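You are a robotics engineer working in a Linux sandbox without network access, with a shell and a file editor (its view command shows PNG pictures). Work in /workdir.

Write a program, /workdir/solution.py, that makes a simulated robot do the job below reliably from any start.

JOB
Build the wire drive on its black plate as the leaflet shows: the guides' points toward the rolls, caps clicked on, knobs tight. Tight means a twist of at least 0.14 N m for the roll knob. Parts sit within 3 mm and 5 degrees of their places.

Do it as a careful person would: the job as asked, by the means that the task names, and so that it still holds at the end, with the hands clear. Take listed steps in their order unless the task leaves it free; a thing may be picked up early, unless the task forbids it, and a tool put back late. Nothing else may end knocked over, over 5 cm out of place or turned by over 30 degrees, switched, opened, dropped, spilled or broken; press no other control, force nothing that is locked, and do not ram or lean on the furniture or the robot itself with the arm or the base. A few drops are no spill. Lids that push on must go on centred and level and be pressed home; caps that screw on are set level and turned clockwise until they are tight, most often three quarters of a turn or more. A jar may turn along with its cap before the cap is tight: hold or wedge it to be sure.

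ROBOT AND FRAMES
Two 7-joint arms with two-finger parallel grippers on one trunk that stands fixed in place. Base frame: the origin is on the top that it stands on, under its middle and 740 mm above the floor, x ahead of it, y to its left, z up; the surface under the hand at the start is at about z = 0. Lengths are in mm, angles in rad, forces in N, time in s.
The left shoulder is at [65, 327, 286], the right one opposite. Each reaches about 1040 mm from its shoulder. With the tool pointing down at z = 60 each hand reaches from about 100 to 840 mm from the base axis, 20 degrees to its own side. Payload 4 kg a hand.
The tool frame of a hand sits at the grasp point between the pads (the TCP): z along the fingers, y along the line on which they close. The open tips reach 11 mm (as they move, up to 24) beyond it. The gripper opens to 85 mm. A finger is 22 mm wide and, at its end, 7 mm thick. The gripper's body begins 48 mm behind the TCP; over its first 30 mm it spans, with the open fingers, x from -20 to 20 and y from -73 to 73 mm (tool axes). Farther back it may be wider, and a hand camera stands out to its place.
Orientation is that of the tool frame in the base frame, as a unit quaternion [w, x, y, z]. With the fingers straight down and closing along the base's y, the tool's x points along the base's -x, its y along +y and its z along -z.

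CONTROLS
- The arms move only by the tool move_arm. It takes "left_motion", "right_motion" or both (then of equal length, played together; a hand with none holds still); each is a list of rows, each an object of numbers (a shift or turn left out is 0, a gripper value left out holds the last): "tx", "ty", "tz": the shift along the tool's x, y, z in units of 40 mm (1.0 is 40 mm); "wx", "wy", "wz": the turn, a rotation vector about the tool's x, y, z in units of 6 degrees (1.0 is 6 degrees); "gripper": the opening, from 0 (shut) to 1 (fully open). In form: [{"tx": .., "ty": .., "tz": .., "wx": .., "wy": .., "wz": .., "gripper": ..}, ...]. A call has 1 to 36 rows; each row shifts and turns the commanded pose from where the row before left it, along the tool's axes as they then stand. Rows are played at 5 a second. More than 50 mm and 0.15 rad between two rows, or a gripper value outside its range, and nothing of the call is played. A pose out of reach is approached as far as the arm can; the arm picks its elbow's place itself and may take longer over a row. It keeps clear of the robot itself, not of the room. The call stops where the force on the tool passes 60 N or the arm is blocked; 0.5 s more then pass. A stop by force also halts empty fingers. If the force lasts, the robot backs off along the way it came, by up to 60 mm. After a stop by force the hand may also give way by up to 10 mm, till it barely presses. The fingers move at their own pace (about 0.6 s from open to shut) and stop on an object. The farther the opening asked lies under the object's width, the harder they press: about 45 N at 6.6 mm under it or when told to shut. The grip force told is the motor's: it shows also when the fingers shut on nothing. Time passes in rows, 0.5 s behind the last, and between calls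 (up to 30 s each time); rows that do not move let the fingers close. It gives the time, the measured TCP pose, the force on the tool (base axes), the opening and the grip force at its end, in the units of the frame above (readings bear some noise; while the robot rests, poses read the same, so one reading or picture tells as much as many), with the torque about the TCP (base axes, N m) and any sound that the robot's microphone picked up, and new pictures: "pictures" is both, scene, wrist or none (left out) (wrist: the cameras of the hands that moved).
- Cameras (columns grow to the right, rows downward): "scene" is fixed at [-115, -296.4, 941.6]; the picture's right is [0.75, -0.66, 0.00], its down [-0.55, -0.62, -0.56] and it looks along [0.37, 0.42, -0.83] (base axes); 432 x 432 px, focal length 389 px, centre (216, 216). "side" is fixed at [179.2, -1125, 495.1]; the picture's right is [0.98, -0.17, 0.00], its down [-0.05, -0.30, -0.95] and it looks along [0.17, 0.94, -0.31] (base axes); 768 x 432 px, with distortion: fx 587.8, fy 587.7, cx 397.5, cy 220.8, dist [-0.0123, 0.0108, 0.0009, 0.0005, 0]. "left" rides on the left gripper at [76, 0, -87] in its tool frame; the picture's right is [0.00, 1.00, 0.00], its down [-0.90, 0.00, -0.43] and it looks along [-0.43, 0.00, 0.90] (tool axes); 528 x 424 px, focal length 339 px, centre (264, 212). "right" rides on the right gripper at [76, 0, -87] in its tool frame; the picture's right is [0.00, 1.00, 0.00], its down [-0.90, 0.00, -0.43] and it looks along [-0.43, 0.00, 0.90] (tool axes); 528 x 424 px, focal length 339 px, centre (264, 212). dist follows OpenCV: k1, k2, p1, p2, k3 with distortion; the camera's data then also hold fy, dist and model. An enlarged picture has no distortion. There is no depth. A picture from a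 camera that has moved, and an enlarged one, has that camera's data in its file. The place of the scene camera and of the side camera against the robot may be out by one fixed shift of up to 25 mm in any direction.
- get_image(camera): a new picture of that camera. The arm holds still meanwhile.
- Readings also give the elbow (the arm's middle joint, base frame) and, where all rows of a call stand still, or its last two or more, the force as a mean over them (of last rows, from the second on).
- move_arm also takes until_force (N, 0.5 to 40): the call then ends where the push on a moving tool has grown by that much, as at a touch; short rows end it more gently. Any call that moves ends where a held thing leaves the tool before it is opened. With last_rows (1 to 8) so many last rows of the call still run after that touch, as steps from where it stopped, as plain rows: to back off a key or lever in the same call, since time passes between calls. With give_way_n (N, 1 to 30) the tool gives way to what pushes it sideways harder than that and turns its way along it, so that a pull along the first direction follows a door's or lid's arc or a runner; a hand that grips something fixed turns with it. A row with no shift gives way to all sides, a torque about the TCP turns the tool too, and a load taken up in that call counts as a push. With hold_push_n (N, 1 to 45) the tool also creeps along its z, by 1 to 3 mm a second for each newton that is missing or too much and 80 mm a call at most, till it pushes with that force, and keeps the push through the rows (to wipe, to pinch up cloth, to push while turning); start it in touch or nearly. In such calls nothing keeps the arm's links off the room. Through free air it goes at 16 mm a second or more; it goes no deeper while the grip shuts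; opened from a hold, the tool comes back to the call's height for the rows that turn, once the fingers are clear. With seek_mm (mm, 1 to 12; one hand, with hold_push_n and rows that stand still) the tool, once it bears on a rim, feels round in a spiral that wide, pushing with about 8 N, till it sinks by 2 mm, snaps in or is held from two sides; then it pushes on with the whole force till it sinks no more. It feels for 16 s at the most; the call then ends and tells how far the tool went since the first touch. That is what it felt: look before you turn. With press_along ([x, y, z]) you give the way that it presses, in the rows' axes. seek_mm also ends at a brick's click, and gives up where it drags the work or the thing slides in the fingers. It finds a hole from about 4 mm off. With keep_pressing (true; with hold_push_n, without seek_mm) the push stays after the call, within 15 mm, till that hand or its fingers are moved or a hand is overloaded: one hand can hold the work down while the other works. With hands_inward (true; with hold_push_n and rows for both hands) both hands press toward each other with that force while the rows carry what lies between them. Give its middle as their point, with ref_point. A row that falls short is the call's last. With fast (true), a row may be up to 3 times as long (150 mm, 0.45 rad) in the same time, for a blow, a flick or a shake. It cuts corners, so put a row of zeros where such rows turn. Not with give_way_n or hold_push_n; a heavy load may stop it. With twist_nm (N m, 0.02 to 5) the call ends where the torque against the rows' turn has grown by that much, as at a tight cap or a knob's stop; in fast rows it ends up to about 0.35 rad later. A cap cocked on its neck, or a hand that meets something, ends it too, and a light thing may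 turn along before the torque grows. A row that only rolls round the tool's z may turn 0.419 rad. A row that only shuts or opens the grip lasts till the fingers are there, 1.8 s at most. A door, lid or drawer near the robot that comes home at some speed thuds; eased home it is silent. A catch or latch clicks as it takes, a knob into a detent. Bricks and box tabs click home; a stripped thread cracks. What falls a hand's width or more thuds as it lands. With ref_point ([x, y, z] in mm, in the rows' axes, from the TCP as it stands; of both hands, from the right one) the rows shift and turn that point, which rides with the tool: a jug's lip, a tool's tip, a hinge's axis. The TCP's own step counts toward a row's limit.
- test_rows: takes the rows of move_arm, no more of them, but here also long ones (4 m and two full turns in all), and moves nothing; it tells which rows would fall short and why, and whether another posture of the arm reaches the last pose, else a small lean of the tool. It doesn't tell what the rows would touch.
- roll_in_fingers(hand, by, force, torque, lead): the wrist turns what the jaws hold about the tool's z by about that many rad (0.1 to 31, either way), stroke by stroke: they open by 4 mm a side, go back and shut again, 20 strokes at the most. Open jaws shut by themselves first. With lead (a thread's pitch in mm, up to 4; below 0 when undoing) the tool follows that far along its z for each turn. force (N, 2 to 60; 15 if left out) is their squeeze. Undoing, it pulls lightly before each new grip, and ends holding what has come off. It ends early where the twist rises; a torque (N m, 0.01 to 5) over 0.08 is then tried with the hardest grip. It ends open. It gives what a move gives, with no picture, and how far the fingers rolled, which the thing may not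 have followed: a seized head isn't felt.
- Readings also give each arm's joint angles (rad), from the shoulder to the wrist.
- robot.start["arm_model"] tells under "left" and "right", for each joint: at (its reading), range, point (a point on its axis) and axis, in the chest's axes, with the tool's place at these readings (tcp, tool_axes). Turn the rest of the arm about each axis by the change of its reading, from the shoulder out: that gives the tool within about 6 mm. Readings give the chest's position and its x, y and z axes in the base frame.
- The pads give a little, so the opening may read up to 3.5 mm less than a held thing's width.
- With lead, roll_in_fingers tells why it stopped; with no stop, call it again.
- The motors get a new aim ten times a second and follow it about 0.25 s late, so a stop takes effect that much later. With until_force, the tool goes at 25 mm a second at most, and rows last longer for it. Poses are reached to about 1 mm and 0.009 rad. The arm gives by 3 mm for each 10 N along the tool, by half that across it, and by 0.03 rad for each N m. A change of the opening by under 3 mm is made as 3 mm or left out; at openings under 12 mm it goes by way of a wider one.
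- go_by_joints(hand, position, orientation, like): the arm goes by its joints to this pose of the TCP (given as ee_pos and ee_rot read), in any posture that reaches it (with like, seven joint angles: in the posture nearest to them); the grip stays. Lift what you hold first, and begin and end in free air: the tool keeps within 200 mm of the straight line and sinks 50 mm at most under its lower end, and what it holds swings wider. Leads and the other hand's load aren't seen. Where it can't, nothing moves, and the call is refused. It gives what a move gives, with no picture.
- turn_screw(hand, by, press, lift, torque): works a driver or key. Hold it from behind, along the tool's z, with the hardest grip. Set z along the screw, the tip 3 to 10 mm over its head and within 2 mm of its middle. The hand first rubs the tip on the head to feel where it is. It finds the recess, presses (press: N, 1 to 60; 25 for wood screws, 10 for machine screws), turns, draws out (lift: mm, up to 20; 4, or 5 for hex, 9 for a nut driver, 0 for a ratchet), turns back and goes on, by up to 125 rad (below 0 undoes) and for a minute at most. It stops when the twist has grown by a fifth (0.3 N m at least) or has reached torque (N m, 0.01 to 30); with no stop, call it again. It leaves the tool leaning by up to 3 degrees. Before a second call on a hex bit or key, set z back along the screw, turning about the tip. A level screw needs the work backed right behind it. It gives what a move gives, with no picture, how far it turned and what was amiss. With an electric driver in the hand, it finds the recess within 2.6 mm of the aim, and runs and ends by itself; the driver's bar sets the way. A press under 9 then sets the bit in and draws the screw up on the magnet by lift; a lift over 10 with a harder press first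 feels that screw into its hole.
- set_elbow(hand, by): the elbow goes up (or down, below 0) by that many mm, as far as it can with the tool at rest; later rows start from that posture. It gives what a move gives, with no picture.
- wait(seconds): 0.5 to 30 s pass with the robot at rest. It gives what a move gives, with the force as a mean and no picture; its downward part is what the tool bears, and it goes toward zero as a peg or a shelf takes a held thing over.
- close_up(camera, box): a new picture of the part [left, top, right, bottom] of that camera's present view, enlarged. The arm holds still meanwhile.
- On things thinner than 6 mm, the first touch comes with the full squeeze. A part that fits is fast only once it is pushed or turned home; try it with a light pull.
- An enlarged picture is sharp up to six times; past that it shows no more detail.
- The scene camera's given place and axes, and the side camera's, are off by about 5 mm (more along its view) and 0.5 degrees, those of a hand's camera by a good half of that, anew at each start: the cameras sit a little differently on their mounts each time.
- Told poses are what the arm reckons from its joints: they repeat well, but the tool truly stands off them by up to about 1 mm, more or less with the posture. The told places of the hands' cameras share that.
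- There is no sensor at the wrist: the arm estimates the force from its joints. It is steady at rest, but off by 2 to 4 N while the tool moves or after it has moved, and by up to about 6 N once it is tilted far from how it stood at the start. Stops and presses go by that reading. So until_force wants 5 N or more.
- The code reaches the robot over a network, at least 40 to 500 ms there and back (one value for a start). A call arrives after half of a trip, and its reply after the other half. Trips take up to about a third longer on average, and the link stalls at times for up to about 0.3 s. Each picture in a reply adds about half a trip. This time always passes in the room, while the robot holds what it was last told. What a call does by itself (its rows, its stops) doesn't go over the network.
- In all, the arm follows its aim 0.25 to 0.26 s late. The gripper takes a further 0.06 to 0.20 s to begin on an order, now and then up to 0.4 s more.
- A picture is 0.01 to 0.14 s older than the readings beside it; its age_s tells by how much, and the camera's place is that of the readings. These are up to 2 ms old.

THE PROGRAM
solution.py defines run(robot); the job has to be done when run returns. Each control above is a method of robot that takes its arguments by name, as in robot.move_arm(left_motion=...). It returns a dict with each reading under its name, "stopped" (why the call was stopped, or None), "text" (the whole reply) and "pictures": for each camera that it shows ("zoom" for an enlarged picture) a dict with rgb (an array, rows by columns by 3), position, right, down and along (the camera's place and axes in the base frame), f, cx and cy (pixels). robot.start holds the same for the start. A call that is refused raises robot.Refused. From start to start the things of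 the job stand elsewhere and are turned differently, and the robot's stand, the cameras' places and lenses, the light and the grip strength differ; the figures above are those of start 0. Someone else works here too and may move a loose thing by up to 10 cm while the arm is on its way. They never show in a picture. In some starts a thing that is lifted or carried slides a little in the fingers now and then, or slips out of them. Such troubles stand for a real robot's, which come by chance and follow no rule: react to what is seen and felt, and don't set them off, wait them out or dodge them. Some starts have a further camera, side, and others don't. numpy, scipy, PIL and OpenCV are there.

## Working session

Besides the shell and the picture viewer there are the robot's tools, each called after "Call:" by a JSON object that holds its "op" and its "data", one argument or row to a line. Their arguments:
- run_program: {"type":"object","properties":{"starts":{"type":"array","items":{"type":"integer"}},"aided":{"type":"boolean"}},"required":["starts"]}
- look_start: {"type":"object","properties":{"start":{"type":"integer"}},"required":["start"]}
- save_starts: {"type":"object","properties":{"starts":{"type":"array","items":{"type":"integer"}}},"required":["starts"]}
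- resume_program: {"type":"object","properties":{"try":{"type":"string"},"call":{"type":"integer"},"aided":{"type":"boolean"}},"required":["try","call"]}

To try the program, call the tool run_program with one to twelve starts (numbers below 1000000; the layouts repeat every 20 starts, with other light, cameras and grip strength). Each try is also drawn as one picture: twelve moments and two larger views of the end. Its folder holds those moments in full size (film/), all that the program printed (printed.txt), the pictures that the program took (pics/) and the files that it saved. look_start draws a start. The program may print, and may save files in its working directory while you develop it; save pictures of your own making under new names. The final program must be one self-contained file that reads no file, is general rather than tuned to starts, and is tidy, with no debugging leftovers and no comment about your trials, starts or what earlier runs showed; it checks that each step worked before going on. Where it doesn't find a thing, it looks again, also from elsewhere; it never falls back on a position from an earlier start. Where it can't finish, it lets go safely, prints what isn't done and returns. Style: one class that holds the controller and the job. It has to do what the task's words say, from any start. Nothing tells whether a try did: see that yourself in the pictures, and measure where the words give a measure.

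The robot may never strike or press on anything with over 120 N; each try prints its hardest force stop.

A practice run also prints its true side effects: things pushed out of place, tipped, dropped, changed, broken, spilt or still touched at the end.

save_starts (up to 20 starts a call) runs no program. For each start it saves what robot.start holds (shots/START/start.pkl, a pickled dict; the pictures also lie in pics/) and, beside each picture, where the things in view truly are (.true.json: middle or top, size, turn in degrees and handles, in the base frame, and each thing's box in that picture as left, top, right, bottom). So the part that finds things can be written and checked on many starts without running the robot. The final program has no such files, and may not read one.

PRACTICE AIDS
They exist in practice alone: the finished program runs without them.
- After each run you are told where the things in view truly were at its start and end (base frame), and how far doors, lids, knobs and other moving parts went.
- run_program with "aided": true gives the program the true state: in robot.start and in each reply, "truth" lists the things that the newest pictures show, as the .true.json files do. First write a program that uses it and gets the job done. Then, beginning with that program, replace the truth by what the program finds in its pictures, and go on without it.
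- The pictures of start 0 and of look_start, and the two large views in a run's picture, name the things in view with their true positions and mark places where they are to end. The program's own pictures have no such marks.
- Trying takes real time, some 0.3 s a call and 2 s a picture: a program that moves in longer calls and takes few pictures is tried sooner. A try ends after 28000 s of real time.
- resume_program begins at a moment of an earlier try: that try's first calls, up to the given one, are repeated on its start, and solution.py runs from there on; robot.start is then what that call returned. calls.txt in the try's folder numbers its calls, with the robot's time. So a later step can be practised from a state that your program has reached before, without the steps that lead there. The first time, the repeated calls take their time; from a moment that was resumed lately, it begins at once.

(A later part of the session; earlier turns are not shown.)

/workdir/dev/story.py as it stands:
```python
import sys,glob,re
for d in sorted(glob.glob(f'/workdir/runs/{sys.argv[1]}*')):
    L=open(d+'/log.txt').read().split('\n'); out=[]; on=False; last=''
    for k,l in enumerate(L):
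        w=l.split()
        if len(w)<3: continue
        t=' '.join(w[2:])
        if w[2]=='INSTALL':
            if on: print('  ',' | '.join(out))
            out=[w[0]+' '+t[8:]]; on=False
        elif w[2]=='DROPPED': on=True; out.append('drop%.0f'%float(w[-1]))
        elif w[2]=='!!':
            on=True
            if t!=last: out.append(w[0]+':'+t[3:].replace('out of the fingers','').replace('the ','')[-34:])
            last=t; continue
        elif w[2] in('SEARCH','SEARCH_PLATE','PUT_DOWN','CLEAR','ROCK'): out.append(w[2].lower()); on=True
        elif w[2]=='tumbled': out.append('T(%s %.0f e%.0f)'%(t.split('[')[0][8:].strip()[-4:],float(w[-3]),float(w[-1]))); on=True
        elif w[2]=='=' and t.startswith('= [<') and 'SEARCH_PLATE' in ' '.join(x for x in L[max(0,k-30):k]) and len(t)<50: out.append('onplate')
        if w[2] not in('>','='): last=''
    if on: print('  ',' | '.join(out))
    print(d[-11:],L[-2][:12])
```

```bash
cd /workdir && ls && diff -r src dev/src_044 && echo same && python3 dev/story.py 045 | head -150
```

```text
__pycache__
data
dev
pics
runs
shots
solution.py
src
start0
trials.txt
same
   51 drive gear | put_down
   243 inlet guide | 256:inlet guide slipped  | search_plate
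45_start123  427 1215.3 
   132 back right gear | T(gear 0 e42) | T(knob 0 e8) | put_down
   338 right cap | 347:cap slipped  | T(cap 180 e71) | put_down | T(cap 91 e44) | put_down
45_start124  464 1367.9 
   129 back right gear | put_down
   247 inlet guide | 251:nlet guide isn't where it was seen
   345 drive gear's cap | put_down
45_start125  423 1111.2 
   108 back left gear | put_down
   141 back right gear | put_down
   237 right grooved roll | 246:fingers missed grooved roll
45_start126  423 1096.1 
   133 back right gear | put_down
   166 left plain roll | rock | 183:plain roll doesn't go in | put_down | 186:plain roll slipped 
   243 right grooved roll | 255:grooved roll slipped 
   299 middle guide | put_down
   433 right knob | put_down
45_start127  469 1321.0 
   278 outlet guide | put_down
45_start128  407 1132.0 
   192 left grooved roll | rock
   277 outlet guide | put_down
   347 drive gear's cap | put_down
   401 right knob | 412:fingers missed knob
45_start129  436 1197.0 
   204 right grooved roll | put_down
   258 middle guide | put_down
45_start130  407 1044.4 
   51 drive gear | 63:fingers missed drive gear
   176 right plain roll | put_down
45_start131  397 1154.4 
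   51 drive gear | 61:fingers missed drive gear
   136 back right gear | 149:roll gear slipped  | T(gear 135 e17) | T(knob 90 e10) | put_down | T(gear 135 e5) | T(knob 89 e6) | 175:roll gear isn't where it was seen | T(gear 123 e28) | T(knob 44 e13) | put_down
   239 right plain roll | put_down
   273 left grooved roll | rock
   358 outlet guide | 368:outlet guide slipped 
45_start132  483 1289.4 
   127 back right gear | 139:fingers missed roll gear
   180 right plain roll | rock
   337 drive gear's cap | put_down | 361:cap slipped  | search_plate | T(cap 180 e69) | put_down | T(cap 91 e51) | put_down
45_start133  473 1244.9 
   126 back right gear | put_down
   180 right plain roll | put_down | rock
   238 right grooved roll | put_down
   290 middle guide | put_down
45_start134  440 1115.1 
```

```bash
cd /workdir && cat dev/build.sh && cat src/a_head.py
```

```text
#!/bin/bash
# dev/build.sh [final | extra-file]
cd /workdir
cat src/a_head.py src/b_vision.py src/c_job.py > solution.py
if [ "$1" != final ]; then cat dev/harness.py $1 >> solution.py; fi
python3 -m py_compile solution.py && wc -l solution.py
"""Builds the wire drive on its plate, in the order of the leaflet.

The hand cameras find the plate, the leaflet and the loose parts. Each part is
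looked at closely, gripped, measured again in the fingers above its place and
pushed home. Lengths are in mm and angles in degrees unless noted.
"""
import itertools
from collections import Counter, namedtuple
from contextlib import suppress
from functools import partial
from types import SimpleNamespace

import cv2
import numpy as np
from scipy import ndimage
from scipy.linalg import null_space
from scipy.spatial import ConvexHull
from scipy.spatial.transform import Rotation

# ------------------------------------------------------------------ the kit

# body: the upright cylinders (radius, top) that make up a part's outline;
# reach: the radius it takes up on the table; width: what the fingers close on
# (for a guide, across its flat sides); tips: the fingertips' height over its foot,
# as a rule and where room is short; period: the turn after which it fits again,
# 0 if it fits at any.
Kind = namedtuple("Kind", "colour body reach width tips period")
KINDS = {
    "drive gear": Kind("brass", ((26.5, 10), (11, 24)), 27, 21.8, (12.5, 16), 90),
    "roll gear": Kind("grey", ((20.5, 10), (11, 24)), 21, 21.8, (12.5, 16), 0),
    "plain roll": Kind("orange", ((20, 13),), 20, 40, (3.5, 5.5), 0),
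    "grooved roll": Kind("green", ((20, 13),), 20, 40, (3.5, 3.5), 0),
    "inlet guide": Kind("blue", ((10, 42),), 26, 16, (27, 34), 360),
    "middle guide": Kind("white", ((7.7, 42),), 20, 12, (27, 34), 180),
    "outlet guide": Kind("red", ((10, 42),), 26, 16, (27, 34), 360),
    "cap": Kind("yellow", ((13.5, 15),), 14, 27, (4, 6), 0),
    "knob": Kind("grey", ((14, 3), (12.5, 28)), 14, 25, (17, 20), 0),
}
BORES = {"roll gear": 6.8, "plain roll": 11.8, "grooved roll": 11.8, "cap": 4.3, "knob": 3.3}  # their radii
SQUARE = ((5.75, -5.75), (5.75, 5.75), (-5.75, 5.75), (-5.75, -5.75))  # the drive gear's bore
# A guide is a block with brass cones along its x, 17 mm over its foot: (x, radius) at each cone's two ends.
POINT_AND_SOCKET = (((9, 3.25), (14, 3.25)), ((16, 3), (25, 1.1)), ((-9, 6), (-19, 6)))
TWO_POINTS = (((7, 3), (12, 3)), ((12, 3), (19, 1.1)), ((-7, 3), (-12, 3)), ((-12, 3), (-19, 1.1)))
GUIDES = {"inlet guide": POINT_AND_SOCKET, "middle guide": TWO_POINTS, "outlet guide": POINT_AND_SOCKET}
THREAD, PITCH = 5.5, 1.0  # how far a knob is screwed down, and how far for each turn
TIGHT = 0.22              # N m; the job asks for 0.14 at least

# The plate's frame: origin in the middle of its top, x along the arrow, y toward
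# the motor. A place gives the part's foot when it is home, the height at which
# it first meets the plate, and for a guide the way that its point faces.
Place = namedtuple("Place", "name kind foot entry facing")
PLATE_TOP = 50.0
FRONT, BACK, WIRE, SHAFT = -2.45, 38.5, 18.0, -33.8
PLACES = (
    Place("drive gear", "drive gear", (0, SHAFT, 0), 33, 0),
    Place("front left gear", "roll gear", (-35, FRONT, 0), 36, 0),
    Place("front right gear", "roll gear", (35, FRONT, 0), 36, 0),
    Place("back left gear", "roll gear", (-35, BACK, 0), 33, 0),
    Place("back right gear", "roll gear", (35, BACK, 0), 33, 0),
    Place("left plain roll", "plain roll", (-35, BACK, 10), 24, 0),
    Place("right plain roll", "plain roll", (35, BACK, 10), 24, 0),
    Place("left grooved roll", "grooved roll", (-35, FRONT, 10), 24, 0),
    Place("right grooved roll", "grooved roll", (35, FRONT, 10), 24, 0),
    Place("inlet guide", "inlet guide", (-74.9, WIRE, 0), 14, 0),
    Place("middle guide", "middle guide", (0, WIRE, 0), 14, 0),
    Place("outlet guide", "outlet guide", (74.9, WIRE, 0), 14, 180),
    Place("left cap", "cap", (-35, BACK, 24), 33, 0),
    Place("right cap", "cap", (35, BACK, 24), 33, 0),
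    Place("drive gear's cap", "cap", (0, SHAFT, 24), 33, 0),
    Place("left knob", "knob", (-35, FRONT, 24), 36, 0),
    Place("right knob", "knob", (35, FRONT, 24), 36, 0),
)
ARROW = ((80.1, -51.9), (65.75, -45.75), (65.75, -50.35), (39.9, -50.35),
         (39.9, -53.45), (65.75, -53.45), (65.75, -58.05))
HOUSING = ((-101, -71, -50), (101, 71, 0.5))
MOTOR = (15.5, -22.0, 117.0)     # a cylinder along y: its radius, the z of its axis, the y of its end
LEAFLET = (210.0, 139.0, 266.0)  # half its width; how far back and up its top edge is

# ---------------------------------------------------------------- the robot

SIDES = {"left": 1, "right": -1}
SHOULDER = {hand: np.array([60.0, 330.0 * side, 285.7]) for hand, side in SIDES.items()}
UPPER_ARM, FOREARM, WRIST_TO_TCP = 421.0, 314.0, 309.5
# The robot's own feet and a parked upper arm over each shoulder, as upright cylinders (x, y, radius, top).
ROBOT_POSTS = ((60, 330, 58, 760), (60, -330, 58, 760), (0, 0, 50, 330), (52, 0, 32, 105))
# Rounds of spots (x, y on a hand's own side, yaw) from above which the table is searched.
SCANS = (((300, 450, 180), (520, 380, 135), (400, 0, 90), (250, 130, 90)),
         ((150, 520, 150), (450, 500, 100), (560, 200, 200), (330, 200, 220), (120, 100, 30)))
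HOVER = 70.0  # a hand looks at a part from this far above its grip
LEANS = (0, 12, 22, 30, 38, -12, -22, -30, -38, 46, -46)  # the leans at which a hand may grip
STEEPEST = (-50.0, 70.0)  # a part is put down by a hand that leans no more than this
UPRIGHT = 6.0  # a part is fitted by a hand that leans no more than this
HIGH = 345.0  # at this height a hand is clear of everything on the table
UP = np.array([0.0, 0.0, 1.0])

# A hand's pose: the TCP, the turn about the vertical (unwrapped, so that it tells
# the wrist's winding) and the lean about the line on which the fingers close.
Pose = namedtuple("Pose", "at yaw lean")
PARKED = {hand: Pose(np.array([250.0, 540.0 * side, HIGH]), 180.0 * side, 0.0) for hand, side in SIDES.items()}

# How a part rests on the table, in the frame of its yaw: its tilt about y, its twist
# about its own axis, and where its foot is.
Rest = namedtuple("Rest", "tilt twist foot")
STANDING = Rest(0.0, 0.0, np.zeros(3))

# A way to take a part: how good it is, the hand and its pose, the width that the
# fingers close on and their opening before that.
Grip = namedtuple("Grip", "merit part hand pose width opening")

# A part in the fingers: its foot in the tool's frame, the hand's lean at which it
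# stands upright, its yaw less the hand's, and the opening that it keeps.
Hold = namedtuple("Hold", "name foot lean twist width")


def turned(axis, degrees):
    """The matrix of a turn about x, y or z."""
    c, s = np.cos(np.radians(degrees)), np.sin(np.radians(degrees))
    return np.array({"x": [[1, 0, 0], [0, c, -s], [0, s, c]],
                     "y": [[c, 0, s], [0, 1, 0], [-s, 0, c]],
                     "z": [[c, -s, 0], [s, c, 0], [0, 0, 1]]}[axis], float)


def tool_axes(yaw, lean):
    """The axes of a hand that points down; its camera is on the side that faces away from the yaw."""
    return turned("z", yaw) @ turned("y", lean + 180)


def wrapped(degrees, period=360):
    return (degrees + period / 2) % period - period / 2


def heading(vector):
    return np.degrees(np.arctan2(vector[1], vector[0]))


def unit(vectors):
    return vectors / (np.linalg.norm(vectors, axis=-1, keepdims=True) + 1e-12)


def tip_reach(opening):
    """How far the fingertips stand beyond the TCP."""
    return 24.0 - 13.0 * ((opening - 10.0) / 75.0) ** 2


def finger_balls(opening, side):
    """Balls (x, y, z, radius) that fill one finger, in the tool's frame."""
    y, z = opening / 2, tip_reach(opening)
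    balls = [(x, y + 3.8, z - d, 3.8) for x in (-7.2, 0, 7.2) for d in (3.8, 12, 22, 33)]
    balls += [(x, y + 8, z - d, 5.5) for x in (-3, 3) for d in (12, 22, 32)]
    balls += [(0, y + 16, z - 52, 18), (0, 53, -66, 20), (0, 20, -70, 22)]
    return np.array(balls, float) * [1, side, 1, 1]


def hand_balls(opening):
    """Balls that fill the whole hand with its cameras, up to the wrist."""
    body = [(0, 0, z, 46) for z in range(-120, -340, -40)]
    body += [(84, 0, -102, 26), (55, 0, -116, 18), (-44, 0, -116, 30),
             (58, -28, -164, 28), (58, 28, -164, 28)]
    return np.vstack([finger_balls(opening, 1), finger_balls(opening, -1), body])


def finger_solids(opening):
    """The corners of boxes that cover both fingers, in the tool's frame."""
    y, z = opening / 2, tip_reach(opening)
    boxes = [box_corners((-11.5, y, z - 40), (11.5, y + 8.5, z + 0.5)),
             box_corners((-9, y + 4, z - 50), (9, y + 15, z - 5)),
             box_corners((-14, y + 2, z - 64), (14, y + 26, z - 42)),
             np.vstack([box_corners((-18, y + 1, z - 62), (18, y + 28, z - 52)),
                        box_corners((-18, min(y, 4), -80), (18, 72, -66))])]
    return [box * [1, side, 1] for box in boxes for side in (1, -1)]


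def box_corners(low, high):
    return np.array(list(itertools.product(*zip(low, high))), float)


def cylinder_corners(foot, radius, top):
    angles = np.linspace(0, 2 * np.pi, 16, endpoint=False)
    return foot + np.array([(radius * np.cos(a), radius * np.sin(a), z) for a in angles for z in (0, top)])


def placed(frame, points):
    """Points of an upright frame (x, y, z, yaw) in the base frame."""
    return np.asarray(points, float) @ turned("z", frame[3]).T + frame[:3]


def new_part(name, spot, error, yaw=None):
    """A part on the table; its yaw is None until it has been measured."""
    return SimpleNamespace(name=name, votes=Counter({name: 0.1}), spot=spot, error=error, yaw=yaw, rest=STANDING)


def on_axis(part, height):
    """The point of a part's own axis at this height over its foot."""
    return placed(np.r_[part.spot, part.yaw or 0], part.rest.foot + height * turned("y", part.rest.tilt)[:, 2])


def attitude(part, yaw):
    """A part's tilt and twist as a hand at this yaw has them."""
    turn = 0 if part.yaw is None else part.yaw - yaw
    axis = turned("z", turn) @ turned("y", part.rest.tilt)[:, 2]
    return heading(axis[[2, 0]]), part.rest.twist + turn


def fallen_rests(name):
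    """The ways in which a guide can lie: on a flat side, on its head, or propped up by its brass."""
    half = KINDS[name].width / 2
    profile = [(side * (half + 1), z) for side in (-1, 1) for z in (-21, 21)]
    profile += [(x, side * radius - 4) for _, (x, radius) in GUIDES[name] for side in (-1, 1)]
    ways = [(90, 90, half), (90, 270, half)]
    ways += [(heading([-z, x]), 0, -offset) for x, z, offset in ConvexHull(profile).equations if z > -0.999]
    return [Rest(tilt, twist, height * UP - 21 * turned("y", tilt)[:, 2]) for tilt, twist, height in ways]


def leaning_rest(name, tilt):
    """How a round part rests at this tilt, with its middle over its spot."""
    body, axes = KINDS[name].body, turned("y", tilt)
    lowest = min((cylinder_corners(np.zeros(3), *cylinder) @ axes[2]).min() for cylinder in body)
    return Rest(tilt, 0.0, np.array([-body[-1][1] / 2 * axes[0, 2], 0, -lowest]))


def raised(pose, by):
    return pose._replace(at=pose.at + by * UP)


def wrist_of(hand, pose):
    """The middle of the wrist, from the shoulder."""
    return pose.at - WRIST_TO_TCP * tool_axes(pose.yaw, pose.lean)[:, 2] - SHOULDER[hand]


def ease(hand, pose):
    """How far a pose lies within the ranges of the elbow (mm), the shoulder and the wrist (half degrees)."""
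    wrist = wrist_of(hand, pose)
    span, winding = np.linalg.norm(wrist), SIDES[hand] * (pose.yaw - heading(wrist))
    droop = np.arccos(np.clip((span ** 2 + FOREARM ** 2 - UPPER_ARM ** 2) / (2 * span * FOREARM), -1, 1))
    forearm = turned("z", heading(wrist)) @ turned("y", np.degrees(droop - np.arcsin(wrist[2] / span)))[:, 0]
    bend = np.degrees(np.arccos(np.clip(forearm @ tool_axes(pose.yaw, pose.lean)[:, 2], -1, 1)))
    turns = min(108 + SIDES[hand] * heading(wrist), winding - 25, 335 - winding, 114 - bend)
    return min(span - 255, 720 - span, 2 * turns)


def yaws_for(hand, point, step, first=0.0):
    """The yaws, step apart, that a wrist over this point can be wound to."""
    middle = heading(point - SHOULDER[hand]) + 180 * SIDES[hand]
    return [yaw for yaw in first % step + np.arange(-720, 720, step) if abs(yaw - middle) < 175]


def in_steps(poses):
    """The poses after the first, with as many between them as the rows' limits ask for."""
    path = []
    for a, b in zip(poses, poses[1:]):
        size = max(np.linalg.norm(b.at - a.at) / 40, np.hypot(b.yaw - a.yaw, b.lean - a.lean) / 7.5)
        count = int(np.ceil(size - 1e-3))
        path += [Pose(*(p + (q - p) * (k + 1) / count for p, q in zip(a, b))) for k in range(count)]
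    return path or [poses[-1]]


def in_between(poses):
    """The poses, with two more between each pair."""
    return [Pose(*(p + (q - p) * k / 3 for p, q in zip(a, b))) for a, b in zip(poses, poses[1:]) for k in (1, 2, 3)]


def lifted(hand, pose, height):
    """The pose raised to at least this height, away from the other arm and drawn in to stay within reach."""
    pose = raised(pose, max(0.0, height - pose.at[2]))
    apart = (pose.at - SHOULDER[hand] * [1, -1, 1]) * [1, 1, 0]
    pose = pose._replace(at=pose.at + max(0.55 * pose.at[2] - np.linalg.norm(apart), 0) * unit(apart))
    wrist = wrist_of(hand, pose)
    excess = np.hypot(*wrist[:2]) - np.sqrt(max(722 ** 2 - wrist[2] ** 2, 0))
    return pose._replace(at=pose.at - max(excess, 0) * unit(wrist * [1, 1, 0]))


def route(hand, start, goal, height):
    """A way up to this height, round the shoulder and down to the goal."""
    ends = []
    for pose in (start, goal):
        wrist = wrist_of(hand, lifted(hand, pose, height))
        ends.append(np.array([np.hypot(*wrist[:2]), heading(wrist), wrist[2], pose.yaw, pose.lean]))
    change = abs(ends[1] - ends[0])
    sweep = np.radians(change[1]) * max(ends[0][0], ends[1][0])
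    count = int(max(np.linalg.norm([change[0], sweep, change[2]]) / 38, np.hypot(*change[3:]) / 7.4)) + 2
    crossing = []
    for radius, azimuth, z, yaw, lean in np.linspace(*ends, count):
        wrist = SHOULDER[hand] + turned("z", azimuth) @ [radius, 0, z]
        crossing.append(Pose(wrist + WRIST_TO_TCP * tool_axes(yaw, lean)[:, 2], yaw, lean))
    return in_steps([start, *crossing, goal])


def routes(hand, start, goal):
    """Ways to the goal, the plainest first: round the shoulder or straight, then with less lean on the way."""
    heights, least = (0, 130, 165, 210, 270, HIGH), min(ease(hand, start), ease(hand, goal), 0) - 5
    yield from (route(hand, start, goal, height) for height in heights[:-1])
    for share, height in itertools.product((1, 0.5, 0), heights):
        up, down = (lifted(hand, pose, height) for pose in (start, goal))
        first, last = (lifted(hand, pose._replace(lean=share * pose.lean), height) for pose in (start, goal))
        for crossing in ([], route(hand, first, last, height)):
            path = in_steps([start, up, first, *crossing, last, down, goal])
            if min(ease(hand, pose) for pose in path) > least:
                yield path
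    yield route(hand, start, goal, HIGH)


def grip_pose(tips, width, yaw, lean):
    """The hand's pose with its fingertips closed on this point; leaning, it uses the lower corner of its pads."""
    aside = -np.clip(lean / 3, -5, 5)
    tips = tips + (max(2 - tips[2], 0) + (11 - abs(aside)) * abs(np.sin(np.radians(lean)))) * UP
    return Pose(tips - tool_axes(yaw, lean) @ [aside, 0, tip_reach(width)], yaw, lean)


def held_corners(hold, margin=0.0):
    """The corners of a cylinder round the held part, in the tool's frame."""
    kind = KINDS[hold.name]
    corners = cylinder_corners(-margin * UP, kind.reach + margin, kind.body[-1][1] + 2 * margin)
    return corners @ tool_axes(0, hold.lean) + hold.foot


def carry_pose(hold, foot, yaw):
    """The hand's pose, at this yaw, that has the held part upright on this spot."""
    return Pose(foot - tool_axes(yaw, hold.lean) @ hold.foot, yaw, hold.lean)


def landing_pose(hold, spot, yaw):
    """The hand's pose that has the held part as nearly upright as it can, and it or the hand just on the table."""
    lean, balls = np.clip(hold.lean, *STEEPEST), hand_balls(hold.width)
    part, centres = (points @ tool_axes(yaw, lean).T for points in (held_corners(hold), balls[:, :3]))
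    return Pose(spot - [*part.mean(0)[:2], min(*part[:, 2], *(centres[:, 2] - balls[:, 3]))], yaw, lean)


def much_the_same(pose, other):
    near = np.linalg.norm(other.at - pose.at) < 30
    return near and abs(other.yaw - pose.yaw) < 40 and abs(other.lean - pose.lean) < 15


def best_of(grips):
    return max(filter(None, grips), key=lambda grip: grip.merit, default=None)
```

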